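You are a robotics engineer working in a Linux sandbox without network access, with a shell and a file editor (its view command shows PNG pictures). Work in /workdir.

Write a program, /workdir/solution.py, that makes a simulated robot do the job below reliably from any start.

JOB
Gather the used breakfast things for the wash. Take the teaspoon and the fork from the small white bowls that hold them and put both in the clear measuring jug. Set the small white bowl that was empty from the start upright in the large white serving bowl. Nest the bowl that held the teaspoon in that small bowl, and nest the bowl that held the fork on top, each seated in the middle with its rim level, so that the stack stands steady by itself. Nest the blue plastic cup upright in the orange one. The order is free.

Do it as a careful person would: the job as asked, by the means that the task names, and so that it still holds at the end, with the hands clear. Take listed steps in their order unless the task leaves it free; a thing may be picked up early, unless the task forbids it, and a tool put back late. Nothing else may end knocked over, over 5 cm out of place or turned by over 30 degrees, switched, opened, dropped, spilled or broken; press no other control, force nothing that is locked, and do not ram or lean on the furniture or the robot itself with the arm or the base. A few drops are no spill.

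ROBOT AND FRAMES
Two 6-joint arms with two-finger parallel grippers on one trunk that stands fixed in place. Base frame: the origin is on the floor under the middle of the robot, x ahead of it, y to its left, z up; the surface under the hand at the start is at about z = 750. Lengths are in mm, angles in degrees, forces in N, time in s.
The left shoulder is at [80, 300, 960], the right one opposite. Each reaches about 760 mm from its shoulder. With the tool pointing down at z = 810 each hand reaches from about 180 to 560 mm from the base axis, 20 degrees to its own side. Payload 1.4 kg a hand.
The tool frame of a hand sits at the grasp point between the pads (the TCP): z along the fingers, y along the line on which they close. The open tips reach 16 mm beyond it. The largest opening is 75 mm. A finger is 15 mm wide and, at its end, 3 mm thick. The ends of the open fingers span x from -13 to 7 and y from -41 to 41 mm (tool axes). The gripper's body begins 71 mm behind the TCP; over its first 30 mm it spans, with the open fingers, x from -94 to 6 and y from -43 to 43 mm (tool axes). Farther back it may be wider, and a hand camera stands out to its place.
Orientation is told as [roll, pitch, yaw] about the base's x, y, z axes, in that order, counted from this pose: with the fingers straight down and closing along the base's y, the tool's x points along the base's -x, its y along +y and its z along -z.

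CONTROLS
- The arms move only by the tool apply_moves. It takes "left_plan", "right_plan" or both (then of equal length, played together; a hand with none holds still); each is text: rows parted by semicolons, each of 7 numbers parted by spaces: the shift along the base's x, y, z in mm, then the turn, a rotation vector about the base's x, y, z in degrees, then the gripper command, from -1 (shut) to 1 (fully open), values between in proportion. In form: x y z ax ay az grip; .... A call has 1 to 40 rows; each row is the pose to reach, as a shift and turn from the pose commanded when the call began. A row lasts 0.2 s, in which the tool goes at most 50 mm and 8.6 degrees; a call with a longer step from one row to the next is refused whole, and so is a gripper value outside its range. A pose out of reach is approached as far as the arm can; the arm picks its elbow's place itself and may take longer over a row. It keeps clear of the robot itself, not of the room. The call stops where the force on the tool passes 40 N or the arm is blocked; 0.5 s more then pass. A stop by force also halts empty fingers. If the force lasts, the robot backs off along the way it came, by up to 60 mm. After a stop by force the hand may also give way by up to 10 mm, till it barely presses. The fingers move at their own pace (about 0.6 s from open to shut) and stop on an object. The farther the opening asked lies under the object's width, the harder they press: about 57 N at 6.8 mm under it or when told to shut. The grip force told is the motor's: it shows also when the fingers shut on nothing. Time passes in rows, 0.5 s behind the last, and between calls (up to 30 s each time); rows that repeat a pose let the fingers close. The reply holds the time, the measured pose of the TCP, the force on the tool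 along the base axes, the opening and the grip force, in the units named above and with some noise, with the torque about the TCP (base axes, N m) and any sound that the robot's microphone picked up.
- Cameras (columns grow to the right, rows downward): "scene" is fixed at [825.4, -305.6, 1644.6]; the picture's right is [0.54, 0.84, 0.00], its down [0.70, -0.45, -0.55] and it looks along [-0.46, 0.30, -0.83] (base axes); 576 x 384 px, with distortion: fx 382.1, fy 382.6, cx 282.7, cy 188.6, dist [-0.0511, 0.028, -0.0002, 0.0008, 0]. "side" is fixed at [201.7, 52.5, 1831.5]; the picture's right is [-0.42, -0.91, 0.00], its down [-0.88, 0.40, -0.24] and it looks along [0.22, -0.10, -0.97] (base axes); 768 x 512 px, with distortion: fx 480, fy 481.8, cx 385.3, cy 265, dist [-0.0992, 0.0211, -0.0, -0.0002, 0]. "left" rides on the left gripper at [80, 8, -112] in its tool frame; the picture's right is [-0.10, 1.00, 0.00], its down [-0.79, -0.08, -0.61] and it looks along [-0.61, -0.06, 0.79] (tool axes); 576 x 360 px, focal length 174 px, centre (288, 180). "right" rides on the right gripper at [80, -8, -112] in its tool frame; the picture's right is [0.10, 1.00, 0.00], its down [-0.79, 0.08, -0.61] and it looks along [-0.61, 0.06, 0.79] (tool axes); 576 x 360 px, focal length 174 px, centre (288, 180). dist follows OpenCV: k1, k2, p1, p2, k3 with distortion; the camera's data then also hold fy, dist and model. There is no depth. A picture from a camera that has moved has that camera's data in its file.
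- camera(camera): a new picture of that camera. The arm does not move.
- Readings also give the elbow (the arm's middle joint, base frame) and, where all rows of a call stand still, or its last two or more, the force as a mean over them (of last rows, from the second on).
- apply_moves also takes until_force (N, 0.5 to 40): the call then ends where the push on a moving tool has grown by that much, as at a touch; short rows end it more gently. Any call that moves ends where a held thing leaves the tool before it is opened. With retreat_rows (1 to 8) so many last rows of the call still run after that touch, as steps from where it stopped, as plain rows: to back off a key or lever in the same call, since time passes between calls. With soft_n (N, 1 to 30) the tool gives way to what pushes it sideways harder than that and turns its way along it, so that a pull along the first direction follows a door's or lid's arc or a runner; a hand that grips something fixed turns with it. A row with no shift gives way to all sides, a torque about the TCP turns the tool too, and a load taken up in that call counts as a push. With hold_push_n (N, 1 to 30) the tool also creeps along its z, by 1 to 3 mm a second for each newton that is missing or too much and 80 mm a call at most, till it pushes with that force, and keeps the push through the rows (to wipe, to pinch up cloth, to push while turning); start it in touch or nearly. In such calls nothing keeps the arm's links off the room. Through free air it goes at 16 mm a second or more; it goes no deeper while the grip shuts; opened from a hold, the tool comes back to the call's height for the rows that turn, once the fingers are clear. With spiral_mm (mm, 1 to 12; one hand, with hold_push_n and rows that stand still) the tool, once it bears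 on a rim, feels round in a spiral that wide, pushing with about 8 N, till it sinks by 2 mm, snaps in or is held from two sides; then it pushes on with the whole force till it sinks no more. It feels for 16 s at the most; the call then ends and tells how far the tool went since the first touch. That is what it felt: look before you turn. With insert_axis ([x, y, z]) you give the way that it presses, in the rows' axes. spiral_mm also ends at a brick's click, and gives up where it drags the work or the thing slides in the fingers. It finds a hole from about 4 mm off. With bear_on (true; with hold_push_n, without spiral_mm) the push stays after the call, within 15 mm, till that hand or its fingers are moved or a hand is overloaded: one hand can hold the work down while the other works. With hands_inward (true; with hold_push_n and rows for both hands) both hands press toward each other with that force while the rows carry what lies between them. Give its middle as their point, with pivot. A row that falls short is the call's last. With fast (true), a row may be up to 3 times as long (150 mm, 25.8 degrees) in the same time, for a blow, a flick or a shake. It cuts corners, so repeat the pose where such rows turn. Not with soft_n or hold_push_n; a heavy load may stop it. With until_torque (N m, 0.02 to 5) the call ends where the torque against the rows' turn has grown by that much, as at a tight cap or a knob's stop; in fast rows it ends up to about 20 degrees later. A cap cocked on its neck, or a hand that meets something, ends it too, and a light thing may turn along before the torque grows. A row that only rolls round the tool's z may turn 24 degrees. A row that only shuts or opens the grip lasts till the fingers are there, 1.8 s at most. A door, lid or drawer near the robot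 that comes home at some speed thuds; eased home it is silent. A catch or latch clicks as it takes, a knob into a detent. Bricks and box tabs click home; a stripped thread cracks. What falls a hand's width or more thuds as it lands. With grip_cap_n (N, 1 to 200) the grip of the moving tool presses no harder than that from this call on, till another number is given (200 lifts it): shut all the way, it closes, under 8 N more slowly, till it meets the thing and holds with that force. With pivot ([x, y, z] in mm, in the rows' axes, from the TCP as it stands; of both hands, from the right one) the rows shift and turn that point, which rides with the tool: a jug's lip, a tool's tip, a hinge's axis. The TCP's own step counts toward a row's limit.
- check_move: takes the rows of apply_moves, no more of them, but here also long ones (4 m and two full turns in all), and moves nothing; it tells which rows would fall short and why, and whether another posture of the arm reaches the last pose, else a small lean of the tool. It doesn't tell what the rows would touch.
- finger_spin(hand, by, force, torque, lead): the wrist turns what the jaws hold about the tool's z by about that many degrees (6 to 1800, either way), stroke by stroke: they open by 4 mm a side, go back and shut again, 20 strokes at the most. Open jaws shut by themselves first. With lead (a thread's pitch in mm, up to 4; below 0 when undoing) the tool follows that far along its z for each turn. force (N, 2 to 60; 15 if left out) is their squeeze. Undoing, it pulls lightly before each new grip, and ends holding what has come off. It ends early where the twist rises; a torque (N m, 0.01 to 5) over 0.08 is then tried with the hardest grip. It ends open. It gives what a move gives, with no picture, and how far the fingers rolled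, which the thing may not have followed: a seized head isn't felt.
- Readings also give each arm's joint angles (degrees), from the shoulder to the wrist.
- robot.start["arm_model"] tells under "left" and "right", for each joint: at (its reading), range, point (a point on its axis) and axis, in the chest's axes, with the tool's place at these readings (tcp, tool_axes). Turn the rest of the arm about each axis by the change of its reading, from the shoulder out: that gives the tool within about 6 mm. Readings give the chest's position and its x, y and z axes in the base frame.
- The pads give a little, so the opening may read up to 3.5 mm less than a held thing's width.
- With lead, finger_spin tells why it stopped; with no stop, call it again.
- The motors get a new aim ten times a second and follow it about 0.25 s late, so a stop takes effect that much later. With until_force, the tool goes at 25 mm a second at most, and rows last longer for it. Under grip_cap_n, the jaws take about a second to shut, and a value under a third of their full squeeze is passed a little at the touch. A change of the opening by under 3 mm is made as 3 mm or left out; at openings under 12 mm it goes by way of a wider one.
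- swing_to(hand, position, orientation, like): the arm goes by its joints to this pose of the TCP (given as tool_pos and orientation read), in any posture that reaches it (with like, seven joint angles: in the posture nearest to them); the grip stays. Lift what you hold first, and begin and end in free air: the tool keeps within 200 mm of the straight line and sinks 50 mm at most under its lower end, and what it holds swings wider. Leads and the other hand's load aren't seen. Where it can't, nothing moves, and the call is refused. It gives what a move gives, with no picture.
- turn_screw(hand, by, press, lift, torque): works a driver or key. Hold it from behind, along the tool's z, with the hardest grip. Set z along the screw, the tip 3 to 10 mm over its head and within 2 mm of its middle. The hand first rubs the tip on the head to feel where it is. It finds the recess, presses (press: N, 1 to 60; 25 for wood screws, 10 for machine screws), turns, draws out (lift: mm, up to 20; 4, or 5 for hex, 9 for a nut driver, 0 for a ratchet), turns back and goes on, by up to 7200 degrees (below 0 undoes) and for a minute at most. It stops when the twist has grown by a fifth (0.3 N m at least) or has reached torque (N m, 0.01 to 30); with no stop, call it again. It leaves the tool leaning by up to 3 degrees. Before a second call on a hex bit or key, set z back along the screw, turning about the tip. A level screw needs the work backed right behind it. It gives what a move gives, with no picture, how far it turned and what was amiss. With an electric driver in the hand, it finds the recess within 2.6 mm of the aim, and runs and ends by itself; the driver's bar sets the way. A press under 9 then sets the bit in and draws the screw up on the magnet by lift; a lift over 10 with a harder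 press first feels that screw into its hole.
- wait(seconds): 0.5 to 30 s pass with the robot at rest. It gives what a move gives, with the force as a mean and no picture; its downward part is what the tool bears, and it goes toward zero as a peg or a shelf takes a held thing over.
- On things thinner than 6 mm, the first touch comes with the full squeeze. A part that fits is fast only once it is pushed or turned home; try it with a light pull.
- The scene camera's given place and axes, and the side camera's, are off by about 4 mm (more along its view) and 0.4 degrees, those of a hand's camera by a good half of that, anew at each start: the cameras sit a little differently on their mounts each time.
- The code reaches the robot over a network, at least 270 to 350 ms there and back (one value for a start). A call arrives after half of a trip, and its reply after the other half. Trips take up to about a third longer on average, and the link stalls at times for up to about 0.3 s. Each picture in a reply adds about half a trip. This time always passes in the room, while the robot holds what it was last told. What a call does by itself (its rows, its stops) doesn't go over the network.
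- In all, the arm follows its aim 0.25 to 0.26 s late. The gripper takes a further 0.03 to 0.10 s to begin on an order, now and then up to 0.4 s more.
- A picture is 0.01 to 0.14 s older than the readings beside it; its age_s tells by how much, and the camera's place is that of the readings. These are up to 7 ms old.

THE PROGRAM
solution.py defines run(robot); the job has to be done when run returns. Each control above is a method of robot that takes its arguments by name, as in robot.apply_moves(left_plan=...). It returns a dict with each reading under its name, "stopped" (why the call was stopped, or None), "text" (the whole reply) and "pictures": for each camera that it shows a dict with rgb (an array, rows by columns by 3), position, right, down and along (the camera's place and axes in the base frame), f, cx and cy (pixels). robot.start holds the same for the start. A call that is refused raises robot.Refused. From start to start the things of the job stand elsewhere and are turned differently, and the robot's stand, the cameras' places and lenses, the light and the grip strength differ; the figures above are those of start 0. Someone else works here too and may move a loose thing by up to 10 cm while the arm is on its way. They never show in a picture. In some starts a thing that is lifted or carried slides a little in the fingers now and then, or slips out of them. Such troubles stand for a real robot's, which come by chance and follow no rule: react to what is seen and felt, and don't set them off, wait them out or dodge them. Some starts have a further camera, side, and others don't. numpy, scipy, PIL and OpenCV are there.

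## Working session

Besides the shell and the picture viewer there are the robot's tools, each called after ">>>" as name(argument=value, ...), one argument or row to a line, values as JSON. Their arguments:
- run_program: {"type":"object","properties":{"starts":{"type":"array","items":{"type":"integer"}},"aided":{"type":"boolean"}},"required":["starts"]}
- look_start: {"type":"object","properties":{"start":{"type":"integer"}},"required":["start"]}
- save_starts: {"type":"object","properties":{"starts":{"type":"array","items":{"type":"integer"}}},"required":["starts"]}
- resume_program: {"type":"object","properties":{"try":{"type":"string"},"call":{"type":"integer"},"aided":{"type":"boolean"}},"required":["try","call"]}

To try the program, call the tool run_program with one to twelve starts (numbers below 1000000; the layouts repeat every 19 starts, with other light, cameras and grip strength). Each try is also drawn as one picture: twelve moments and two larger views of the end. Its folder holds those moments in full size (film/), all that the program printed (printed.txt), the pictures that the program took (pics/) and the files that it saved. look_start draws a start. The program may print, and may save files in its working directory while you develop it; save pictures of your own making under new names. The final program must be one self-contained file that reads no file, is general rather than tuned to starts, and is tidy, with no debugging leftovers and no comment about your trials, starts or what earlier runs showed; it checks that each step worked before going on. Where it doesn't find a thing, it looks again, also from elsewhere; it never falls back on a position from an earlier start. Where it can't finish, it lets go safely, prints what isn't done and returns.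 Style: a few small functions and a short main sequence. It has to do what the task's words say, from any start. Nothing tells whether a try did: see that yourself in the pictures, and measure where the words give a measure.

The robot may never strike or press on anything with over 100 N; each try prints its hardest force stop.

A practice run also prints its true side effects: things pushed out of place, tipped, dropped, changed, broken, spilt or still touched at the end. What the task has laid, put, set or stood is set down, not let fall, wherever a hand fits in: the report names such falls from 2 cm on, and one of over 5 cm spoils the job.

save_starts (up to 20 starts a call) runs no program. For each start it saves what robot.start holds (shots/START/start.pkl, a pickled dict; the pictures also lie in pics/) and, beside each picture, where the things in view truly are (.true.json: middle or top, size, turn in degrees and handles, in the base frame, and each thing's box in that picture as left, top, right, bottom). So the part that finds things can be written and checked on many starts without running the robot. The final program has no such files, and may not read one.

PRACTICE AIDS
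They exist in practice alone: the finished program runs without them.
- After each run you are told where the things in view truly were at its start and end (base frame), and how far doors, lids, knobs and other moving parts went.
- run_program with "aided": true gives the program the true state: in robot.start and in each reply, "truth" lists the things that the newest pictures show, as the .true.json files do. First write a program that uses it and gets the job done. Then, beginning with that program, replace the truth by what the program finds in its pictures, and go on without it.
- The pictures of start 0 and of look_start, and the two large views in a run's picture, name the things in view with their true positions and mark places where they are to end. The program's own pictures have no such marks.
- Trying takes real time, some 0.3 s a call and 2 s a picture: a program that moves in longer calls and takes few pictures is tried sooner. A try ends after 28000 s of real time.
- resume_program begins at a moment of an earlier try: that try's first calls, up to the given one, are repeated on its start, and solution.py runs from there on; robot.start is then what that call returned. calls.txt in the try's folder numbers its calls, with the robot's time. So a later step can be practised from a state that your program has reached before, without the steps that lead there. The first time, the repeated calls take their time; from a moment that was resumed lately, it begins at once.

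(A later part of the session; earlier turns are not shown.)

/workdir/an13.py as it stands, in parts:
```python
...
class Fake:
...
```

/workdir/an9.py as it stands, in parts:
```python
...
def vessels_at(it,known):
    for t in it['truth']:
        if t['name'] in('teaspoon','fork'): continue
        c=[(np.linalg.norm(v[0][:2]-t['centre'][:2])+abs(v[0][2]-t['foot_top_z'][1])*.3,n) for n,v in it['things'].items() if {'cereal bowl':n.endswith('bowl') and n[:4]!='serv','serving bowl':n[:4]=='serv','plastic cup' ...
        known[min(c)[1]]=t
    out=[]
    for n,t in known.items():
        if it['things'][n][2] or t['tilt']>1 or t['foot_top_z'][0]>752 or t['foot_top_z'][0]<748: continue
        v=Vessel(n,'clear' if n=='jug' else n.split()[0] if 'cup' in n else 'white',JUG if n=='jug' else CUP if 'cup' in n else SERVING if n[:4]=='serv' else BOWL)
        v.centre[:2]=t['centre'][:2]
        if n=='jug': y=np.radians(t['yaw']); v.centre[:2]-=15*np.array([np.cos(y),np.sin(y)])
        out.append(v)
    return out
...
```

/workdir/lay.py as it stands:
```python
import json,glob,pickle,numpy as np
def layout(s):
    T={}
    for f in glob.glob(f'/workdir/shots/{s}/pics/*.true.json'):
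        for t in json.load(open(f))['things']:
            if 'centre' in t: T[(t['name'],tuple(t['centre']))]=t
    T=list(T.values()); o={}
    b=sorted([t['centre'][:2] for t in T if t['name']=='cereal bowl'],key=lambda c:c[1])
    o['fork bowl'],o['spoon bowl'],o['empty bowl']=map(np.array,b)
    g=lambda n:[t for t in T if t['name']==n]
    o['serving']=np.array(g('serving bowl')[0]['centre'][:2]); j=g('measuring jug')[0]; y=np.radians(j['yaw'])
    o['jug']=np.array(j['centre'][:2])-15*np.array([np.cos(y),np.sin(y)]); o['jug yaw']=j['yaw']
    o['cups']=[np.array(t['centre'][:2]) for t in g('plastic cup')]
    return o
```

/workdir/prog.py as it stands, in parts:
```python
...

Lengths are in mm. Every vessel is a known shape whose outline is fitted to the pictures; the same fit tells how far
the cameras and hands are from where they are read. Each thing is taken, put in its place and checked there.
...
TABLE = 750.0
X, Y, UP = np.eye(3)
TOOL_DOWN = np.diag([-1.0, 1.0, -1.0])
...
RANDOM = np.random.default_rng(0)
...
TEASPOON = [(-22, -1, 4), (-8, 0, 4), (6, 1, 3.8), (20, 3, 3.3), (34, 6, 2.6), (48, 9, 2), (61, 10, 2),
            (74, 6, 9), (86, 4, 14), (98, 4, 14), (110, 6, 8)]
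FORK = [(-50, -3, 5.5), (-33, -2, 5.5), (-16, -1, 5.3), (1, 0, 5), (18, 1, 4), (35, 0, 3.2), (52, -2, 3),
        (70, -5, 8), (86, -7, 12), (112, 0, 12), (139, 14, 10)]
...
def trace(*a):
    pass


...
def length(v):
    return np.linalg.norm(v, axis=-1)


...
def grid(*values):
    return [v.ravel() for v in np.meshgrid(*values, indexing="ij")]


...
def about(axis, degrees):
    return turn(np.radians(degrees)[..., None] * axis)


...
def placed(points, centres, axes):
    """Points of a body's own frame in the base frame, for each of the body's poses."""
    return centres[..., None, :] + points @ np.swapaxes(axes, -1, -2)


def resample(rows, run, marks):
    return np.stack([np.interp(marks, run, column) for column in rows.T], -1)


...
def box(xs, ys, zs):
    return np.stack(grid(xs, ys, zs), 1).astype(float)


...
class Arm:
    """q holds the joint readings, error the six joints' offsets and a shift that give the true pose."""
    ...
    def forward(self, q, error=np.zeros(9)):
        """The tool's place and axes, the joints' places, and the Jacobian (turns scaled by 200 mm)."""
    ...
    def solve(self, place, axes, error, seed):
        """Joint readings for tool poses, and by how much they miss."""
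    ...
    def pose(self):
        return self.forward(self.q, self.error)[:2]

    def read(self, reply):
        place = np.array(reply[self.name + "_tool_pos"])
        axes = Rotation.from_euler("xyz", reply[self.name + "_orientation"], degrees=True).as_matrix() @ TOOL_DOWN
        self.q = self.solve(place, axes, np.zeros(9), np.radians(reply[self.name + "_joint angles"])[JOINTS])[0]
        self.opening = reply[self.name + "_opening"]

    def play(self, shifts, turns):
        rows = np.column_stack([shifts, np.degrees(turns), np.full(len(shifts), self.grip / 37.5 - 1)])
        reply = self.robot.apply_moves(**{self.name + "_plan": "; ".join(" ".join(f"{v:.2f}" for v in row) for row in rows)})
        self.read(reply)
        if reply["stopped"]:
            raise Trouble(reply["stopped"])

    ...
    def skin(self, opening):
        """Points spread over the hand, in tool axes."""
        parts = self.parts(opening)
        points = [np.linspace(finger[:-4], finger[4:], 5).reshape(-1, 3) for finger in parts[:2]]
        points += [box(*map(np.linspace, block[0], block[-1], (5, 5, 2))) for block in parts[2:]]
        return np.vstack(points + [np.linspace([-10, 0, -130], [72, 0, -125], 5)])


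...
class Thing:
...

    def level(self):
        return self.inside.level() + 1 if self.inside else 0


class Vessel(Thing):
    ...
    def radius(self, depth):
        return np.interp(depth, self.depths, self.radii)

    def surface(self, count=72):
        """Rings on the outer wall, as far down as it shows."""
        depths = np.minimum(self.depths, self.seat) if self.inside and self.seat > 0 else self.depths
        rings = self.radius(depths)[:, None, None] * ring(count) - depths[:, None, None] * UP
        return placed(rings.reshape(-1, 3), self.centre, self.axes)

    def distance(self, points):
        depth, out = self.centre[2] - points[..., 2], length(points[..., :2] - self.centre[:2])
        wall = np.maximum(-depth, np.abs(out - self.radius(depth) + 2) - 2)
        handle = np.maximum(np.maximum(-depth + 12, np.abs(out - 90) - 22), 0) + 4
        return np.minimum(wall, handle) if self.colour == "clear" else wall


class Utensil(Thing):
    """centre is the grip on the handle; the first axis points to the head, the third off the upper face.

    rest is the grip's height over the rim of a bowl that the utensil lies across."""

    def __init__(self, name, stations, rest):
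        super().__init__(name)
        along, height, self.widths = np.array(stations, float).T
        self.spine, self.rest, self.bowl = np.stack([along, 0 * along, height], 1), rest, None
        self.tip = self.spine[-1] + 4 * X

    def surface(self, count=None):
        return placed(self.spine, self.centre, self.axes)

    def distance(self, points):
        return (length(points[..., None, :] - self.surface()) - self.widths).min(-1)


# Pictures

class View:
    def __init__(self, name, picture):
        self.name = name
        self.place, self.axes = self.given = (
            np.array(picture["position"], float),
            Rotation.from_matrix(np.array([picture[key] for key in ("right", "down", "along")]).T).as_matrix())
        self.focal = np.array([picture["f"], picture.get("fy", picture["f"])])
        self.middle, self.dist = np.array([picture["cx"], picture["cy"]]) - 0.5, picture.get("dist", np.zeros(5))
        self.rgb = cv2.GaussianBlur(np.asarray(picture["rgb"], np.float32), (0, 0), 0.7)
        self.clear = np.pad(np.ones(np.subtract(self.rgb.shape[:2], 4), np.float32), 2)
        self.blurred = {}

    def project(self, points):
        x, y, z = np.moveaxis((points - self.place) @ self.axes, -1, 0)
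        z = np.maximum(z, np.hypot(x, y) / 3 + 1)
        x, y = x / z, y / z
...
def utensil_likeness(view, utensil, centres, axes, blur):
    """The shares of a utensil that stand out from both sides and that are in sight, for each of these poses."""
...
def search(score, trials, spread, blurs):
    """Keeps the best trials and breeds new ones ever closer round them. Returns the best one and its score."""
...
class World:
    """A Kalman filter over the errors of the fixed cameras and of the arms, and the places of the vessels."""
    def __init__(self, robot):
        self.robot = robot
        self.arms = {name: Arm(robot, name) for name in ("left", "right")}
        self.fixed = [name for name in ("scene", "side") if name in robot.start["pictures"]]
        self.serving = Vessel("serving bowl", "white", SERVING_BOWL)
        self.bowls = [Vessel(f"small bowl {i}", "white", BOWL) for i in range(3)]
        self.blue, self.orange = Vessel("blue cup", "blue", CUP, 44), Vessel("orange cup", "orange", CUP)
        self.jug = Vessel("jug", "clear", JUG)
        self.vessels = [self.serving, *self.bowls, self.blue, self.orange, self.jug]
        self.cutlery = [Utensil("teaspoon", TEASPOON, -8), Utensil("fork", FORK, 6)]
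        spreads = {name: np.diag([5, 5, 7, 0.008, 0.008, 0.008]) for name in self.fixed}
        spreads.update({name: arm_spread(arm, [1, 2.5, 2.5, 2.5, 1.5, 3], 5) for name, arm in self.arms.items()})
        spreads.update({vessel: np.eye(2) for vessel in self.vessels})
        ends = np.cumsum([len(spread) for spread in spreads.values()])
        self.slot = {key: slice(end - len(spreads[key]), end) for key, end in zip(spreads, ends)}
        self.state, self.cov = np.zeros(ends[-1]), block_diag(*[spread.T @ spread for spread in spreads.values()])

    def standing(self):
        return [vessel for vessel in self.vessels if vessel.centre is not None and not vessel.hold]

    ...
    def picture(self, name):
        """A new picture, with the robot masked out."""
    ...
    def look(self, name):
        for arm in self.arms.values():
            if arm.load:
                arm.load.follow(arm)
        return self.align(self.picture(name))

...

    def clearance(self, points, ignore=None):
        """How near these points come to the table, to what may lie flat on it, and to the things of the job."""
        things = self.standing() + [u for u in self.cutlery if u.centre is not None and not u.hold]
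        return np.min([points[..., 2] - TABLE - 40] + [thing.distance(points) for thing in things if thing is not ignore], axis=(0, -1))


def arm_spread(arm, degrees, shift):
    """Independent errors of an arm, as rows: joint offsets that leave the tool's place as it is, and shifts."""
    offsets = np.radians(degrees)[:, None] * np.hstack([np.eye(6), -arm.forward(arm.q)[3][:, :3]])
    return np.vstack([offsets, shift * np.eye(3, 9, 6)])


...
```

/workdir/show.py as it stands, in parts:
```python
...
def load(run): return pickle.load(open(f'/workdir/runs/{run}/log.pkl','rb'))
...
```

```bash
cd /workdir && cp prog.py prog_lower.py && python3 - <<'EOF'
s=open('prog.py').read()

s=s.replace('''    def level(self):
        return self.inside.level() + 1 if self.inside else 0

''','''    def base(self):
        return self.inside.base() if self.inside else self

''')

s=s.replace('''        return np.minimum(wall, handle) if self.colour == "clear" else wall

''','''        return np.minimum(wall, handle) if self.colour == "clear" else wall

    def ground(self, points):
        """The height of its inside under these points."""
        out = length(points[..., :2] - self.centre[:2])
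        depth = np.interp(out + 3, self.radii[:0:-1], self.depths[:0:-1])
        return np.where(out < self.radii[1], self.centre[2] + 1 - np.minimum(depth, self.height - 8), TABLE)

    def grips(self):
        """Ways to pinch the rim: the tool's poses in the vessel's frame, and how awkward they are."""
        wall, depth = (17, 17) if self.colour == "white" else (5, 13)
        lean, side = grid([10, 20, 30, 40, 48, 56, 64], [-1, 1])
        axes = about(Y, wall) @ about(UP, 90 * side) @ about(Y, -lean) @ TOOL_DOWN
        tips = [self.radius(depth) - 0.5, 0, -depth] + np.outer(0.35 * depth * np.tan(np.radians(lean)) * side, Y)
        return tips - 16 * axes[..., 2], axes, lean / 3 + np.maximum(lean - 45, 0) / 2

    def sides(self):
        """Turns about itself that leave it as it is for the fingers, and how awkward they are."""
        return about(UP, np.arange(0, 360, 10)), 0

    def seats(self, target, arm):
        """Poses from the target's rim in which to leave it, the ways up from there, and how awkward they are."""
        rise = max(0, target.base().centre[2] - target.centre[2]) + self.height - self.seat + 25
        return np.tile(self.seat * UP, (36, 1)), self.sides()[0], np.tile(rise * UP, (36, 1)), 0

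''')

s=s.replace('''    """centre is the grip on the handle; the first axis points to the head, the third off the upper face.

    rest is the grip's height over the rim of a bowl that the utensil lies across."""

    def __init__(self, name, stations, rest):
        super().__init__(name)
        along, height, self.widths = np.array(stations, float).T
        self.spine, self.rest, self.bowl = np.stack([along, 0 * along, height], 1), rest, None
        self.tip = self.spine[-1] + 4 * X
''','''    """centre is the grip on the handle; the first axis points to the head, the third off the upper face."""

    def __init__(self, name, stations):
        super().__init__(name)
        along, height, self.widths = np.array(stations, float).T
        self.spine, self.middle = np.stack([along, 0 * along, height], 1), (along[0] + along[-1]) / 2 * X
''')
s=s.replace('''Utensil("teaspoon", TEASPOON, -8), Utensil("fork", FORK, 6)''','''Utensil("teaspoon", TEASPOON), Utensil("fork", FORK)''')
s=s.replace('''        return (length(points[..., None, :] - self.surface()) - self.widths).min(-1)

''','''        return (length(points[..., None, :] - self.surface()) - self.widths).min(-1)

    def grips(self):
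        angle, along, depth = grid([0, 6, 12, 18, 25], [0, 15], [4, 13])
        axes = about(Y, -angle) @ about(UP, 180) @ TOOL_DOWN
        return np.outer(along, X) - depth[:, None] * axes[..., 2], axes, along / 2 + depth

    def sides(self):
        roll = np.arange(-40, 41, 10)
        return about(X, roll), (roll / 9) ** 2

    def seats(self, jug, arm):
        """Head down, with the tip at the near edge of the floor and the handle leaning away."""
        swing, lean, spin = grid([-40, -20, 0, 20, 40], np.arange(5, 31, 5), [-20, 0, 20])
        heading = about(UP, np.degrees(np.arctan2(*(jug.centre - arm.pivots[0])[1::-1])) + swing)
        axes, aside = heading @ about(Y, 90 + lean) @ about(X, 180 + spin), -heading[..., 0] * np.minimum(32, 10 + lean)[:, None]
        centres = aside + (12 - jug.height) * UP - axes @ self.spine[-1]
        return centres, axes, (jug.height + 20) * UP - 0.6 * aside, np.abs(spin) / 10 + np.abs(swing) / 20 - lean / 4

''')

a=s.index('    def clearance(self, points, ignore=None):'); b=s.index('def arm_spread')
s=s[:a]+'''    def gaps(self, points, ignore=None):
        """How near each set of points comes to each thing of the job."""
        things = self.standing() + [u for u in self.cutlery if u.centre is not None and not u.hold and u is not ignore]
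        return np.array([thing.distance(points).min(-1) for thing in things] or [np.full(points.shape[:-2], np.inf)])


'''+s[b:]

s+='''

def lying(world, utensil, trials):
    """Poses at rest on the table or on the vessels. A trial is x, y, heading, and a small extra height and pitch."""
    spine = resample(utensil.spine, utensil.spine[:, 0], np.linspace(*utensil.spine[[0, -1], 0], 60)) - utensil.middle
    middles, pitch = trials[:, :3] * [1, 1, 0], np.zeros(len(trials))
    for _ in range(4):
        points = placed(spine, middles, about(UP, trials[:, 2]) @ about(Y, pitch))
        ground = np.max([vessel.ground(points) for vessel in world.standing()], 0)
        handle, head = (ground - points[..., 2]).reshape(-1, 2, 30).max(2).T
        pitch = pitch + np.degrees((handle - head) / np.ptp(spine[:, 0]))
    axes = about(UP, trials[:, 2]) @ about(Y, pitch + trials[:, 4])
    return middles + np.outer((handle + head) / 2 + 1 + trials[:, 3], UP) - axes @ utensil.middle, axes


def find_utensil(world, utensil, views, near, spread, count=1800):
    """Searches round a place and heading for a utensil. Returns how well the best pose matches, and that pose."""
    def score(trials, blur):
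        matched, seen = sum(utensil_likeness(view, utensil, *lying(world, utensil, trials), blur) for view in views)
        return matched / (seen + 0.15 * len(views)) - 0.001 * length(trials[:, 3:]) ** 2
    trials = np.r_[near, 0, 0] + RANDOM.uniform(-1, 1, (count, 5)) * np.r_[spread, 0, 0]
    best, share = search(score, trials, np.diag([4, 4, 3, 2, 1.5]), (3, 2.5, 2, 1.5, 1, 1))
    return share, *(part[0] for part in lying(world, utensil, best[None]))


# Moving

def travel(world, arm, place, axes):
    """Goes to a pose by the way that keeps the hand and its load clear of the things."""
    start, start_axes = arm.pose()
    points = arm.skin(arm.opening)
    if arm.load:
        points = np.vstack([points, (arm.load.surface(12) - start) @ start_axes])
    share = np.linspace(0, 1, 25)[1:, None]
    seeds = arm.q + share * (arm.solve(place, axes, arm.error, arm.zero)[0] - arm.q)
    detours = box([0, -50, -100, -160], [0], [0, 40, 80, 130])
    paths = start + share * (place - start) + np.minimum(1, 4 * np.minimum(share, 1 - share)) * detours[:, None]
    postures, miss = arm.solve(paths, arm.forward(seeds, arm.error)[1], arm.error, seeds)
    swept = placed(points, *arm.forward(postures[:, 1:-2], arm.error)[:2])
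    gap = np.minimum(world.gaps(swept).min(0), swept[..., 2].min(-1) - TABLE - 70)
    wanted = 15 + 30 * np.minimum(1, 5 * np.minimum(share, 1 - share))[1:-2, 0]
    cost = np.maximum(wanted - gap, 0).max(1) + miss.max(1) + length(detours) / 25
    trace("travel", detours[cost.argmin()], gap[cost.argmin()].min(), miss[cost.argmin()].max())
    arm.follow(postures[cost.argmin()])


def park(world, arm):
    """Takes the hand up and aside, from where its camera overlooks the table."""
    side = np.sign(arm.pivots[0, 1])
    place = np.array([260, 400 * side, 1040])
    if length(arm.pose()[0] - place) > 40:
        travel(world, arm, place, about(UP, -20 * side) @ about(Y, -10) @ TOOL_DOWN)
'''
open('prog.py','w').write(s)
EOF
cat > wrap.py <<'EOF'
# dev wrapper: logging around prog.py
import pickle, traceback, sys, time, copy
import numpy as np
import prog as P
np.set_printoptions(precision=1,suppress=True,linewidth=250,legacy='1.25')
OUT=open('dbg.txt','w',buffering=1); ITEMS=[]; MOVES=[]; G=dict(calls=0,truth=[],last={},all={})
def fmt(a): return (f'{a:.2f}' if abs(a)<2 else f'{a:.1f}') if isinstance(a,float) else '['+' '.join(fmt(x) for x in a)+']' if isinstance(a,(list,tuple)) else str(a)
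def say(*a): print(G['calls'],*[fmt(x) for x in a],file=OUT)
P.trace=say
NAMES=('teaspoon','fork','cereal bowl','serving bowl','plastic cup','measuring jug')
class Spy:
    def __init__(s,robot,side): 
        s.r=robot; s.start=dict(robot.start); s.Refused=robot.Refused
        s.start['pictures']={k:v for k,v in robot.start['pictures'].items() if side or k!='side'}
        s.start.pop('truth',None)
    def __getattr__(s,n):
        def f(**k):
            r=getattr(s.r,n)(**k); G['calls']+=1
            if n=='apply_moves': MOVES.append((G['calls'],k,{a:b for a,b in r.items() if a not in('pictures','truth')}))
            if r.get('stopped'): say('STOP',r['stopped'][:150])
            for line in r['text'].split('\n'):
                if 'sound' in line or 'heard' in line or 'short' in line: say('TEXT',line[:200])
            if n=='camera':
                G['pic']=r['pictures'][k['camera']]; G['truth']=[t for t in r.get('truth') or [] if 'centre' in t and t['name'] in NAMES]
                ch=[t for t in G['truth'] if (t['name'],tuple(t['centre']),t['tilt']) not in G['last']]
                for t in ch: G['last'][(t['name'],tuple(t['centre']),t['tilt'])]=1
                if ch: say('      T',*[f"{t['name'][:5]}{[int(x) for x in t['centre']]} y{t['yaw']:.0f} t{t['tilt']} z{int(t['foot_top_z'][0])}".replace(', ',',') for t in ch])
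            return r
        return f
def snap(w):
    return dict(state=w.state.copy(),cov=w.cov.astype(np.float32),arms={a.name:(a.q,a.error.copy(),a.opening,a.load and a.load.name) for a in w.arms.values()},
        things={t.name:(t.centre.copy(),t.axes.copy(),t.hold,t.inside and t.inside.name,getattr(t,'seat',None)) for t in w.vessels+w.cutlery if t.centre is not None})
def run(robot,main=None,side=None):
    import os
    if side is None: side=int(os.getcwd().split('start')[-1])%3==0
    spy=Spy(robot,side); init=P.World.__init__; pic=P.World.picture; look=P.World.look
    def init2(w,r): init(w,r); G['world']=w
    def pic2(w,name):
        if ITEMS: ITEMS[-1].setdefault('after',snap(w))
        v=pic(w,name)
        ITEMS.append(dict(cam=name,pic=G['pic'],truth=G['truth'],call=G['calls'],view=v,before=snap(w)))
        return v
    def look2(w,name,*a,**k):
        arm=w.arms.get(name); p0=arm and arm.pose()[0]; v=look(w,name,*a,**k)
        m=' '.join(f"{t.name[:3]}{t.name[-1] if t in w.bowls else ''} {x[0]/x[1]:.2f}/{x[1]:.2f}" for t,x in v.match.items() if x[1]>0.08)
        say('   look',name[:2],'' if v.good else 'BAD',*([arm.pose()[0],'d',arm.pose()[0]-p0,'o',arm.opening] if arm else []),m)
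        return v
    follow=P.Arm.play
    def play2(a,*x,**k):
        if ITEMS: ITEMS[-1].setdefault('after',snap(G['world']))
        return follow(a,*x,**k)
    P.World.__init__=init2; P.World.picture=pic2; P.World.look=look2; P.Arm.play=play2
    t0=time.process_time()
    try: (main or P.run)(spy)
    except Exception: say(traceback.format_exc()); print('EXCEPTION',traceback.format_exc()[-300:])
    say('cpu',time.process_time()-t0)
    for it in ITEMS: v=it.pop('view'); it['pose']=(v.place,v.axes); it['clear']=np.packbits(v.clear>0.5); it.setdefault('after',snap(G['world']))
    pickle.dump(dict(start=robot.start,items=ITEMS,moves=MOVES),open('log.pkl','wb'))
EOF
cat > solution.py <<'EOF'
import sys
sys.path.insert(0,'/workdir')
import wrap, prog as P
def main(robot):
    w=P.World(robot)
    for a in w.arms.values(): P.park(w,a)
    for n in w.fixed+list(w.arms): w.picture(n)
    for a in w.arms.values(): wrap.say(a.pose()[0])
def run(robot): wrap.run(robot,main,True)
EOF
python3 - <<'EOF'
import sys; sys.path.insert(0,'/workdir')
import pickle,prog as P,numpy as np,time
from an13 import Fake
w=P.World(Fake(pickle.load(open('/workdir/shots/0/start.pkl','rb'))))
P.trace=print
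for a in w.arms.values():
    a.play=lambda s,t:print(np.c_[s,np.degrees(t)].round(1))
    t=time.time();P.park(w,a);print(time.time()-t)
EOF
df -h /workdir | tail -1; du -sh runs
```

```text
travel [0. 0. 0.] 62.31568707076838 8.042064508859403e-13
[[ -16.1    9.8   17.7   -1.    -0.7   -2. ]
 [ -32.    20.6   35.    -1.7   -1.7   -4.2]
 [ -47.9   31.5   52.3   -2.2   -2.7   -6.5]
 [ -63.7   42.3   69.7   -2.6   -3.8   -8.7]
 [ -79.5   53.1   87.1   -2.9   -5.   -11. ]
 [ -91.3   64.1  106.8   -2.7   -6.9  -13.2]
 [-106.8   75.   124.4   -2.6   -8.2  -15.5]
 [-122.7   85.7  141.7   -2.3   -9.5  -17.8]
 [-138.6   96.4  159.1   -1.9  -10.7  -20.1]]
0.02983570098876953
travel [0. 0. 0.] 61.49163195110634 6.043734334990209e-13
[[ -15.8  -10.    17.8    1.1   -0.8    1.9]
 [ -31.3  -21.1   35.2    1.8   -1.8    4.1]
 [ -46.8  -32.2   52.6    2.4   -3.     6.3]
 [ -62.2  -43.3   70.1    2.8   -4.2    8.6]
 [ -77.6  -54.4   87.5    3.1   -5.5   10.8]
 [ -89.   -65.7  107.5    2.9   -7.5   13. ]
 [-104.1  -76.8  125.1    2.8   -8.9   15.3]
 [-119.7  -87.8  142.5    2.5  -10.2   17.5]
 [-135.2  -98.7  160.     2.   -11.5   19.8]]
0.02989816665649414
/dev/vda        252G  2.6G   79G   4% /
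696M	runs
```

>>> run_program(
  starts=[9,10,11,12,13,14,15,16,17,18,19,21],
  aided=true,
)

```text
start 9: the program ran to its end; ended at 8 s after 6 calls; force stops 0; side effects: none; picture: runs/015_start9/film.png
truly, at the start (base frame, mm): teaspoon middle [430.0, 79.0, 814.0], turned -90.0 degrees; measuring jug middle [591.0, 50.0, 822.0], turned 89.0 degrees; fork middle [450.0, -130.0, 828.0], turned -90.0 degrees; cereal bowl middle [430.0, 290.0, 784.0], turned -90.0 degrees; serving bowl middle [650.0, 300.0, 800.0], turned -90.0 degrees; cereal bowl middle [430.0, 80.0, 784.0], turned -90.0 degrees; cereal bowl top [430.0, 290.0, 758.0], turned -90.0 degrees; cereal bowl middle [450.0, -130.0, 784.0], turned -90.0 degrees; bowl top [430.0, 80.0, 758.0], turned -90.0 degrees; plastic cup middle [570.0, -291.0, 800.0], turned 28.0 degrees; plastic beaker top [711.0, -192.0, 754.0], turned -87.0 degrees; tumbler middle [660.0, -425.0, 796.0], turned -90.0 degrees; plastic cup middle [711.0, -192.0, 800.0], turned -87.0 degrees; tumbler middle [672.0, -518.0, 796.0], turned -90.0 degrees; microfibre cloth middle [765.0, 114.0, 768.0], its own corners [[656.0, 146.0, 755.0], [765.0, 110.0, 753.0], [813.0, 73.0, 753.0], [767.0, 110.0, 791.0]], 31% lying open
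truly, at the end (base frame, mm): teaspoon middle [430.0, 79.0, 814.0], turned -90.0 degrees; measuring jug middle [591.0, 50.0, 822.0], turned 89.0 degrees; fork middle [450.0, -130.0, 828.0], turned -90.0 degrees; cereal bowl middle [430.0, 290.0, 784.0], turned -90.0 degrees; serving bowl middle [650.0, 300.0, 800.0], turned -90.0 degrees; cereal bowl middle [430.0, 80.0, 784.0], turned -90.0 degrees; cereal bowl top [430.0, 290.0, 758.0], turned -90.0 degrees; cereal bowl middle [450.0, -130.0, 784.0], turned -90.0 degrees; bowl top [430.0, 80.0, 758.0], turned -90.0 degrees; plastic cup middle [570.0, -291.0, 800.0], turned 28.0 degrees; plastic beaker top [711.0, -192.0, 754.0], turned -87.0 degrees

start 10: the program ran to its end; ended at 8 s after 6 calls; force stops 0; side effects: none; picture: runs/015_start10/film.png
truly, at the start (base frame, mm): teaspoon middle [380.0, -71.0, 814.0], turned -90.0 degrees; measuring jug middle [552.0, -104.0, 822.0], turned 92.0 degrees; fork middle [400.0, -280.0, 828.0], turned -90.0 degrees; cereal bowl middle [380.0, 140.0, 784.0], turned -90.0 degrees; serving bowl middle [600.0, 150.0, 800.0], turned -90.0 degrees; cereal bowl middle [380.0, -70.0, 784.0], turned -90.0 degrees; cereal bowl top [380.0, 140.0, 758.0], turned -90.0 degrees; cereal bowl middle [400.0, -280.0, 784.0], turned -90.0 degrees; bowl top [380.0, -70.0, 758.0], turned -90.0 degrees; plastic cup middle [538.0, -326.0, 800.0], turned 53.0 degrees; plastic beaker top [670.0, -280.0, 754.0], turned -90.0 degrees; plastic cup middle [670.0, -280.0, 800.0], turned -90.0 degrees; tumbler middle [610.0, -575.0, 796.0], turned -90.0 degrees; hanging loop middle [754.0, -104.0, 753.0]; microfibre cloth middle [715.0, -36.0, 768.0], its own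 corners [[606.0, -4.0, 755.0], [715.0, -40.0, 753.0], [763.0, -77.0, 753.0], [717.0, -40.0, 791.0]], 31% lying open; tumbler middle [622.0, -668.0, 796.0], turned -90.0 degrees
truly, at the end (base frame, mm): teaspoon middle [380.0, -71.0, 814.0], turned -90.0 degrees; measuring jug middle [552.0, -104.0, 822.0], turned 92.0 degrees; fork middle [400.0, -280.0, 828.0], turned -90.0 degrees; cereal bowl middle [380.0, 140.0, 784.0], turned -90.0 degrees; serving bowl middle [600.0, 150.0, 800.0], turned -90.0 degrees; cereal bowl middle [380.0, -70.0, 784.0], turned -90.0 degrees; cereal bowl top [380.0, 140.0, 758.0], turned -90.0 degrees; cereal bowl middle [400.0, -280.0, 784.0], turned -90.0 degrees; bowl top [380.0, -70.0, 758.0], turned -90.0 degrees; plastic cup middle [538.0, -326.0, 800.0], turned 53.0 degrees; plastic beaker top [670.0, -280.0, 754.0], turned -90.0 degrees

start 11: the program ran to its end; ended at 8 s after 6 calls; force stops 0; side effects: none; picture: runs/015_start11/film.png
truly, at the start (base frame, mm): teaspoon middle [430.0, -21.0, 814.0], turned -90.0 degrees; measuring jug middle [610.0, -95.0, 822.0], turned -90.0 degrees; fork middle [450.0, -230.0, 828.0], turned -90.0 degrees; cereal bowl middle [430.0, 190.0, 784.0], turned -90.0 degrees; serving bowl middle [650.0, 200.0, 800.0], turned -90.0 degrees; cereal bowl middle [430.0, -20.0, 784.0], turned -90.0 degrees; cereal bowl top [430.0, 190.0, 758.0], turned -90.0 degrees; cereal bowl middle [450.0, -230.0, 784.0], turned -90.0 degrees; bowl top [430.0, -20.0, 758.0], turned -90.0 degrees; plastic cup middle [570.0, -454.0, 800.0], turned 86.0 degrees; plastic beaker top [641.0, -236.0, 754.0], turned -89.0 degrees; plastic cup middle [641.0, -236.0, 800.0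], turned -89.0 degrees; tumbler middle [660.0, -525.0, 796.0], turned -90.0 degrees; tumbler middle [672.0, -618.0, 796.0], turned -90.0 degrees
truly, at the end (base frame, mm): teaspoon middle [430.0, -21.0, 814.0], turned -90.0 degrees; measuring jug middle [610.0, -95.0, 822.0], turned -90.0 degrees; fork middle [450.0, -230.0, 828.0], turned -90.0 degrees; cereal bowl middle [430.0, 190.0, 784.0], turned -90.0 degrees; serving bowl middle [650.0, 200.0, 800.0], turned -90.0 degrees; cereal bowl middle [430.0, -20.0, 784.0], turned -90.0 degrees; cereal bowl top [430.0, 190.0, 758.0], turned -90.0 degrees; cereal bowl middle [450.0, -230.0, 784.0], turned -90.0 degrees; bowl top [430.0, -20.0, 758.0], turned -90.0 degrees; plastic cup middle [570.0, -454.0, 800.0], turned 86.0 degrees; plastic beaker top [641.0, -236.0, 754.0], turned -89.0 degrees

start 12: the program ran to its end; ended at 8 s after 6 calls; force stops 0; side effects: none; picture: runs/015_start12/film.png
truly, at the start (base frame, mm): teaspoon middle [430.0, -21.0, 814.0], turned -90.0 degrees; measuring jug middle [642.0, -111.0, 822.0], turned 171.0 degrees; fork middle [450.0, -230.0, 828.0], turned -90.0 degrees; cereal bowl middle [430.0, 190.0, 784.0], turned -90.0 degrees; serving bowl middle [650.0, 200.0, 800.0], turned -90.0 degrees; cereal bowl middle [430.0, -20.0, 784.0], turned -90.0 degrees; cereal bowl top [430.0, 190.0, 758.0], turned -90.0 degrees; cereal bowl middle [450.0, -230.0, 784.0], turned -90.0 degrees; bowl top [430.0, -20.0, 758.0], turned -90.0 degrees; plastic cup middle [583.0, -243.0, 800.0], turned -15.0 degrees; plastic beaker top [711.0, -272.0, 754.0], turned 96.0 degrees; plastic cup middle [711.0, -272.0, 800.0], turned 96.0 degrees; tumbler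 middle [660.0, -525.0, 796.0], turned -90.0 degrees; tumbler middle [672.0, -618.0, 796.0], turned -90.0 degrees
truly, at the end (base frame, mm): teaspoon middle [430.0, -21.0, 814.0], turned -90.0 degrees; measuring jug middle [642.0, -111.0, 822.0], turned 171.0 degrees; fork middle [450.0, -230.0, 828.0], turned -90.0 degrees; cereal bowl middle [430.0, 190.0, 784.0], turned -90.0 degrees; serving bowl middle [650.0, 200.0, 800.0], turned -90.0 degrees; cereal bowl middle [430.0, -20.0, 784.0], turned -90.0 degrees; cereal bowl top [430.0, 190.0, 758.0], turned -90.0 degrees; cereal bowl middle [450.0, -230.0, 784.0], turned -90.0 degrees; bowl top [430.0, -20.0, 758.0], turned -90.0 degrees; plastic cup middle [583.0, -243.0, 800.0], turned -15.0 degrees; plastic beaker top [711.0, -272.0, 754.0], turned 96.0 degrees

start 13: the program ran to its end; ended at 8 s after 6 calls; force stops 0; side effects: none; picture: runs/015_start13/film.png
truly, at the start (base frame, mm): teaspoon middle [330.0, -71.0, 814.0], turned -90.0 degrees; measuring jug middle [494.0, -94.0, 822.0], turned 80.0 degrees; fork middle [350.0, -280.0, 828.0], turned -90.0 degrees; cereal bowl middle [330.0, 140.0, 784.0], turned -90.0 degrees; serving bowl middle [550.0, 150.0, 800.0], turned -90.0 degrees; cereal bowl middle [330.0, -70.0, 784.0], turned -90.0 degrees; cereal bowl top [330.0, 140.0, 758.0], turned -90.0 degrees; cereal bowl middle [350.0, -280.0, 784.0], turned -90.0 degrees; bowl top [330.0, -70.0, 758.0], turned -90.0 degrees; plastic cup middle [581.0, -390.0, 800.0], turned -116.0 degrees; plastic beaker top [498.0, -270.0, 754.0], turned 40.0 degrees; plastic cup middle [498.0, -270.0, 800.0], turned 40.0 degrees; tumbler middle [560.0, -575.0, 796.0],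 turned -90.0 degrees; hanging loop middle [704.0, -104.0, 753.0]; microfibre cloth middle [665.0, -36.0, 768.0], its own corners [[556.0, -4.0, 755.0], [665.0, -40.0, 753.0], [713.0, -77.0, 753.0], [667.0, -40.0, 791.0]], 31% lying open; tumbler middle [572.0, -668.0, 796.0], turned -90.0 degrees
truly, at the end (base frame, mm): teaspoon middle [330.0, -71.0, 814.0], turned -90.0 degrees; measuring jug middle [494.0, -94.0, 822.0], turned 80.0 degrees; fork middle [350.0, -280.0, 828.0], turned -90.0 degrees; cereal bowl middle [330.0, 140.0, 784.0], turned -90.0 degrees; serving bowl middle [550.0, 150.0, 800.0], turned -90.0 degrees; cereal bowl middle [330.0, -70.0, 784.0], turned -90.0 degrees; cereal bowl top [330.0, 140.0, 758.0], turned -90.0 degrees; cereal bowl middle [350.0, -280.0, 784.0], turned -90.0 degrees; bowl top [330.0, -70.0, 758.0], turned -90.0 degrees; plastic cup middle [581.0, -390.0, 800.0], turned -116.0 degrees; plastic beaker top [498.0, -270.0, 754.0], turned 40.0 degrees; plastic cup middle [498.0, -270.0, 800.0], turned 40.0 degrees; tumbler middle [560.0, -575.0, 796.0], turned -90.0 degrees

start 14: the program ran to its end; ended at 8 s after 6 calls; force stops 0; side effects: none; picture: runs/015_start14/film.png
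truly, at the start (base frame, mm): teaspoon middle [430.0, -21.0, 814.0], turned -90.0 degrees; measuring jug middle [605.0, -87.0, 822.0], turned -88.0 degrees; fork middle [450.0, -230.0, 828.0], turned -90.0 degrees; cereal bowl middle [430.0, 190.0, 784.0], turned -90.0 degrees; serving bowl middle [650.0, 200.0, 800.0], turned -90.0 degrees; cereal bowl middle [430.0, -20.0, 784.0], turned -90.0 degrees; cereal bowl top [430.0, 190.0, 758.0], turned -90.0 degrees; cereal bowl middle [450.0, -230.0, 784.0], turned -90.0 degrees; bowl top [430.0, -20.0, 758.0], turned -90.0 degrees; plastic cup middle [622.0, -251.0, 800.0], turned 93.0 degrees; plastic beaker top [719.0, -242.0, 754.0], turned -180.0 degrees; plastic cup middle [719.0, -242.0, 800.0], turned -180.0 degrees; tumbler middle [660.0, -525.0, 796.0], turned -90.0 degrees; tumbler middle [672.0, -618.0, 796.0], turned -90.0 degrees
truly, at the end (base frame, mm): teaspoon middle [430.0, -21.0, 814.0], turned -90.0 degrees; measuring jug middle [605.0, -87.0, 822.0], turned -88.0 degrees; fork middle [450.0, -230.0, 828.0], turned -90.0 degrees; cereal bowl middle [430.0, 190.0, 784.0], turned -90.0 degrees; serving bowl middle [650.0, 200.0, 800.0], turned -90.0 degrees; cereal bowl middle [430.0, -20.0, 784.0], turned -90.0 degrees; cereal bowl top [430.0, 190.0, 758.0], turned -90.0 degrees; cereal bowl middle [450.0, -230.0, 784.0], turned -90.0 degrees; bowl top [430.0, -20.0, 758.0], turned -90.0 degrees; plastic cup middle [622.0, -251.0, 800.0], turned 93.0 degrees; plastic beaker top [719.0, -242.0, 754.0], turned -180.0 degrees

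start 15: the program ran to its end; ended at 7 s after 6 calls; force stops 0; side effects: none; picture: runs/015_start15/film.png
truly, at the start (base frame, mm): teaspoon middle [430.0, 79.0, 814.0], turned -90.0 degrees; measuring jug middle [581.0, 54.0, 822.0], turned 91.0 degrees; fork middle [450.0, -130.0, 828.0], turned -90.0 degrees; cereal bowl middle [430.0, 290.0, 784.0], turned -90.0 degrees; serving bowl middle [650.0, 300.0, 800.0], turned -90.0 degrees; cereal bowl middle [430.0, 80.0, 784.0], turned -90.0 degrees; cereal bowl top [430.0, 290.0, 758.0], turned -90.0 degrees; cereal bowl middle [450.0, -130.0, 784.0], turned -90.0 degrees; bowl top [430.0, 80.0, 758.0], turned -90.0 degrees; plastic cup middle [655.0, -310.0, 800.0], turned 22.0 degrees; plastic beaker top [656.0, -207.0, 754.0], turned 94.0 degrees; plastic cup middle [656.0, -207.0, 800.0], turned 94.0 degrees; tumbler middle [660.0, -425.0, 796.0], turned -90.0 degrees; tumbler middle [672.0, -518.0, 796.0], turned -90.0 degrees; microfibre cloth middle [765.0, 114.0, 768.0], its own corners [[656.0, 146.0, 755.0], [765.0, 110.0, 753.0], [813.0, 73.0, 753.0], [767.0, 110.0, 791.0]], 31% lying open
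truly, at the end (base frame, mm): teaspoon middle [430.0, 79.0, 814.0], turned -90.0 degrees; measuring jug middle [581.0, 54.0, 822.0], turned 91.0 degrees; fork middle [450.0, -130.0, 828.0], turned -90.0 degrees; cereal bowl middle [430.0, 290.0, 784.0], turned -90.0 degrees; serving bowl middle [650.0, 300.0, 800.0], turned -90.0 degrees; cereal bowl middle [430.0, 80.0, 784.0], turned -90.0 degrees; cereal bowl top [430.0, 290.0, 758.0], turned -90.0 degrees; cereal bowl middle [450.0, -130.0, 784.0], turned -90.0 degrees; bowl top [430.0, 80.0, 758.0], turned -90.0 degrees; plastic cup middle [655.0, -310.0, 800.0], turned 22.0 degrees; plastic beaker top [656.0, -207.0, 754.0], turned 94.0 degrees

start 16: the program ran to its end; ended at 8 s after 6 calls; force stops 0; side effects: none; picture: runs/015_start16/film.png
truly, at the start (base frame, mm): teaspoon middle [430.0, 79.0, 814.0], turned -90.0 degrees; measuring jug middle [610.0, 5.0, 822.0], turned -90.0 degrees; fork middle [450.0, -130.0, 828.0], turned -90.0 degrees; cereal bowl middle [430.0, 290.0, 784.0], turned -90.0 degrees; serving bowl middle [650.0, 300.0, 800.0], turned -90.0 degrees; cereal bowl middle [430.0, 80.0, 784.0], turned -90.0 degrees; cereal bowl top [430.0, 290.0, 758.0], turned -90.0 degrees; cereal bowl middle [450.0, -130.0, 784.0], turned -90.0 degrees; bowl top [430.0, 80.0, 758.0], turned -90.0 degrees; plastic cup middle [702.0, -280.0, 800.0], turned -138.0 degrees; plastic beaker top [690.0, -132.0, 754.0], turned -89.0 degrees; tumbler middle [660.0, -425.0, 796.0], turned -90.0 degrees; plastic cup middle [690.0, -132.0, 800.0], turned -89.0 degrees; tumbler middle [672.0, -518.0, 796.0], turned -90.0 degrees; microfibre cloth middle [765.0, 114.0,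 768.0], its own corners [[656.0, 146.0, 755.0], [765.0, 110.0, 753.0], [813.0, 73.0, 753.0], [767.0, 110.0, 791.0]], 31% lying open
truly, at the end (base frame, mm): teaspoon middle [430.0, 79.0, 814.0], turned -90.0 degrees; measuring jug middle [610.0, 5.0, 822.0], turned -90.0 degrees; fork middle [450.0, -130.0, 828.0], turned -90.0 degrees; cereal bowl middle [430.0, 290.0, 784.0], turned -90.0 degrees; serving bowl middle [650.0, 300.0, 800.0], turned -90.0 degrees; cereal bowl middle [430.0, 80.0, 784.0], turned -90.0 degrees; cereal bowl top [430.0, 290.0, 758.0], turned -90.0 degrees; cereal bowl middle [450.0, -130.0, 784.0], turned -90.0 degrees; bowl top [430.0, 80.0, 758.0], turned -90.0 degrees; plastic cup middle [702.0, -280.0, 800.0], turned -138.0 degrees; plastic beaker top [690.0, -132.0, 754.0], turned -89.0 degrees

start 17: the program ran to its end; ended at 8 s after 6 calls; force stops 0; side effects: none; picture: runs/015_start17/film.png
truly, at the start (base frame, mm): teaspoon middle [430.0, -21.0, 814.0], turned -90.0 degrees; measuring jug middle [644.0, -113.0, 822.0], turned -10.0 degrees; fork middle [450.0, -230.0, 828.0], turned -90.0 degrees; cereal bowl middle [430.0, 190.0, 784.0], turned -90.0 degrees; serving bowl middle [650.0, 200.0, 800.0], turned -90.0 degrees; cereal bowl middle [430.0, -20.0, 784.0], turned -90.0 degrees; cereal bowl top [430.0, 190.0, 758.0], turned -90.0 degrees; cereal bowl middle [450.0, -230.0, 784.0], turned -90.0 degrees; bowl top [430.0, -20.0, 758.0], turned -90.0 degrees; plastic cup middle [620.0, -382.0, 800.0], turned 42.0 degrees; plastic beaker top [713.0, -256.0, 754.0], turned 170.0 degrees; plastic cup middle [713.0, -256.0, 800.0], turned 170.0 degrees; tumbler middle [660.0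, -525.0, 796.0], turned -90.0 degrees; tumbler middle [672.0, -618.0, 796.0], turned -90.0 degrees
truly, at the end (base frame, mm): teaspoon middle [430.0, -21.0, 814.0], turned -90.0 degrees; measuring jug middle [644.0, -113.0, 822.0], turned -10.0 degrees; fork middle [450.0, -230.0, 828.0], turned -90.0 degrees; cereal bowl middle [430.0, 190.0, 784.0], turned -90.0 degrees; serving bowl middle [650.0, 200.0, 800.0], turned -90.0 degrees; cereal bowl middle [430.0, -20.0, 784.0], turned -90.0 degrees; cereal bowl top [430.0, 190.0, 758.0], turned -90.0 degrees; cereal bowl middle [450.0, -230.0, 784.0], turned -90.0 degrees; bowl top [430.0, -20.0, 758.0], turned -90.0 degrees; plastic cup middle [620.0, -382.0, 800.0], turned 42.0 degrees; plastic beaker top [713.0, -256.0, 754.0], turned 170.0 degrees

start 18: the program ran to its end; ended at 8 s after 6 calls; force stops 0; side effects: none; picture: runs/015_start18/film.png
truly, at the start (base frame, mm): teaspoon middle [430.0, 79.0, 814.0], turned -90.0 degrees; measuring jug middle [610.0, 5.0, 822.0], turned -90.0 degrees; fork middle [450.0, -130.0, 828.0], turned -90.0 degrees; cereal bowl middle [430.0, 290.0, 784.0], turned -90.0 degrees; serving bowl middle [650.0, 300.0, 800.0], turned -90.0 degrees; cereal bowl middle [430.0, 80.0, 784.0], turned -90.0 degrees; cereal bowl top [430.0, 290.0, 758.0], turned -90.0 degrees; cereal bowl middle [450.0, -130.0, 784.0], turned -90.0 degrees; bowl top [430.0, 80.0, 758.0], turned -90.0 degrees; plastic cup middle [609.0, -140.0, 800.0], turned -81.0 degrees; plastic beaker top [671.0, -248.0, 754.0], turned -106.0 degrees; plastic cup middle [671.0, -248.0, 800.0], turned -106.0 degrees; tumbler middle [660.0, -425.0, 796.0], turned -90.0 degrees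; tumbler middle [672.0, -518.0, 796.0], turned -90.0 degrees; microfibre cloth middle [765.0, 114.0, 768.0], its own corners [[656.0, 146.0, 755.0], [765.0, 110.0, 753.0], [813.0, 73.0, 753.0], [767.0, 110.0, 791.0]], 31% lying open
truly, at the end (base frame, mm): teaspoon middle [430.0, 79.0, 814.0], turned -90.0 degrees; measuring jug middle [610.0, 5.0, 822.0], turned -90.0 degrees; fork middle [450.0, -130.0, 828.0], turned -90.0 degrees; cereal bowl middle [430.0, 290.0, 784.0], turned -90.0 degrees; serving bowl middle [650.0, 300.0, 800.0], turned -90.0 degrees; cereal bowl middle [430.0, 80.0, 784.0], turned -90.0 degrees; cereal bowl top [430.0, 290.0, 758.0], turned -90.0 degrees; cereal bowl middle [450.0, -130.0, 784.0], turned -90.0 degrees; bowl top [430.0, 80.0, 758.0], turned -90.0 degrees; plastic cup middle [609.0, -140.0, 800.0], turned -81.0 degrees; plastic beaker top [671.0, -248.0, 754.0], turned -106.0 degrees

start 19: the program ran to its end; ended at 7 s after 6 calls; force stops 0; side effects: none; picture: runs/015_start19/film.png
truly, at the start (base frame, mm): teaspoon middle [330.0, 29.0, 814.0], turned -90.0 degrees; measuring jug middle [510.0, -45.0, 822.0], turned -90.0 degrees; fork middle [350.0, -180.0, 828.0], turned -90.0 degrees; cereal bowl middle [330.0, 240.0, 784.0], turned -90.0 degrees; serving bowl middle [550.0, 250.0, 800.0], turned -90.0 degrees; cereal bowl middle [330.0, 30.0, 784.0], turned -90.0 degrees; cereal bowl top [330.0, 240.0, 758.0], turned -90.0 degrees; cereal bowl middle [350.0, -180.0, 784.0], turned -90.0 degrees; bowl top [330.0, 30.0, 758.0], turned -90.0 degrees; plastic cup middle [485.0, -213.0, 800.0], turned -89.0 degrees; plastic beaker top [586.0, -235.0, 754.0], turned 167.0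 degrees; plastic cup middle [586.0, -235.0, 800.0], turned 167.0 degrees; tumbler middle [560.0, -475.0, 796.0], turned -90.0 degrees; tumbler middle [572.0, -568.0, 796.0], turned -90.0 degrees; microfibre cloth middle [665.0, 64.0, 768.0], its own corners [[556.0, 96.0, 755.0], [665.0, 60.0, 753.0], [713.0, 23.0, 753.0], [667.0, 60.0, 791.0]], 31% lying open; hanging loop middle [704.0, -4.0, 753.0]
truly, at the end (base frame, mm): teaspoon middle [330.0, 29.0, 814.0], turned -90.0 degrees; measuring jug middle [510.0, -45.0, 822.0], turned -90.0 degrees; fork middle [350.0, -180.0, 828.0], turned -90.0 degrees; cereal bowl middle [330.0, 240.0, 784.0], turned -90.0 degrees; serving bowl middle [550.0, 250.0, 800.0], turned -90.0 degrees; cereal bowl middle [330.0, 30.0, 784.0], turned -90.0 degrees; cereal bowl top [330.0, 240.0, 758.0], turned -90.0 degrees; cereal bowl middle [350.0, -180.0, 784.0], turned -90.0 degrees; bowl top [330.0, 30.0, 758.0], turned -90.0 degrees; plastic cup middle [485.0, -213.0, 800.0], turned -89.0 degrees; plastic beaker top [586.0, -235.0, 754.0], turned 167.0 degrees; tumbler middle [560.0, -475.0, 796.0], turned -90.0 degrees; tumbler middle [572.0, -568.0, 796.0], turned -90.0 degrees; plastic cup middle [586.0, -235.0, 800.0], turned 167.0 degrees

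start 21: the program ran to its end; ended at 8 s after 6 calls; force stops 0; side effects: none; picture: runs/015_start21/film.png
truly, at the start (base frame, mm): teaspoon middle [380.0, 29.0, 814.0], turned -90.0 degrees; measuring jug middle [578.0, -59.0, 822.0], turned 95.0 degrees; fork middle [400.0, -180.0, 828.0], turned -90.0 degrees; cereal bowl middle [380.0, 240.0, 784.0], turned -90.0 degrees; serving bowl middle [600.0, 250.0, 800.0], turned -90.0 degrees; cereal bowl middle [380.0, 30.0, 784.0], turned -90.0 degrees; cereal bowl top [380.0, 240.0, 758.0], turned -90.0 degrees; cereal bowl middle [400.0, -180.0, 784.0], turned -90.0 degrees; bowl top [380.0, 30.0, 758.0], turned -90.0 degrees; plastic cup middle [591.0, -304.0, 800.0], turned 90.0 degrees; plastic beaker top [645.0, -205.0, 754.0], turned -168.0 degrees; plastic cup middle [645.0, -205.0, 800.0], turned -168.0 degrees; tumbler middle [610.0, -475.0, 796.0], turned -90.0 degrees; tumbler middle [622.0, -568.0, 796.0], turned -90.0 degrees; microfibre cloth middle [715.0, 64.0, 768.0], its own corners [[606.0, 96.0, 755.0], [715.0, 60.0, 753.0], [763.0, 23.0, 753.0], [717.0, 60.0, 791.0]], 31% lying open
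truly, at the end (base frame, mm): teaspoon middle [380.0, 29.0, 814.0], turned -90.0 degrees; measuring jug middle [578.0, -59.0, 822.0], turned 95.0 degrees; fork middle [400.0, -180.0, 828.0], turned -90.0 degrees; cereal bowl middle [380.0, 240.0, 784.0], turned -90.0 degrees; serving bowl middle [600.0, 250.0, 800.0], turned -90.0 degrees; cereal bowl middle [380.0, 30.0, 784.0], turned -90.0 degrees; cereal bowl top [380.0, 240.0, 758.0], turned -90.0 degrees; cereal bowl middle [400.0, -180.0, 784.0], turned -90.0 degrees; bowl top [380.0, 30.0, 758.0], turned -90.0 degrees; plastic cup middle [591.0, -304.0, 800.0], turned 90.0 degrees; plastic beaker top [645.0, -205.0, 754.0], turned -168.0 degrees; tumbler middle [610.0, -475.0, 796.0], turned -90.0 degrees
```

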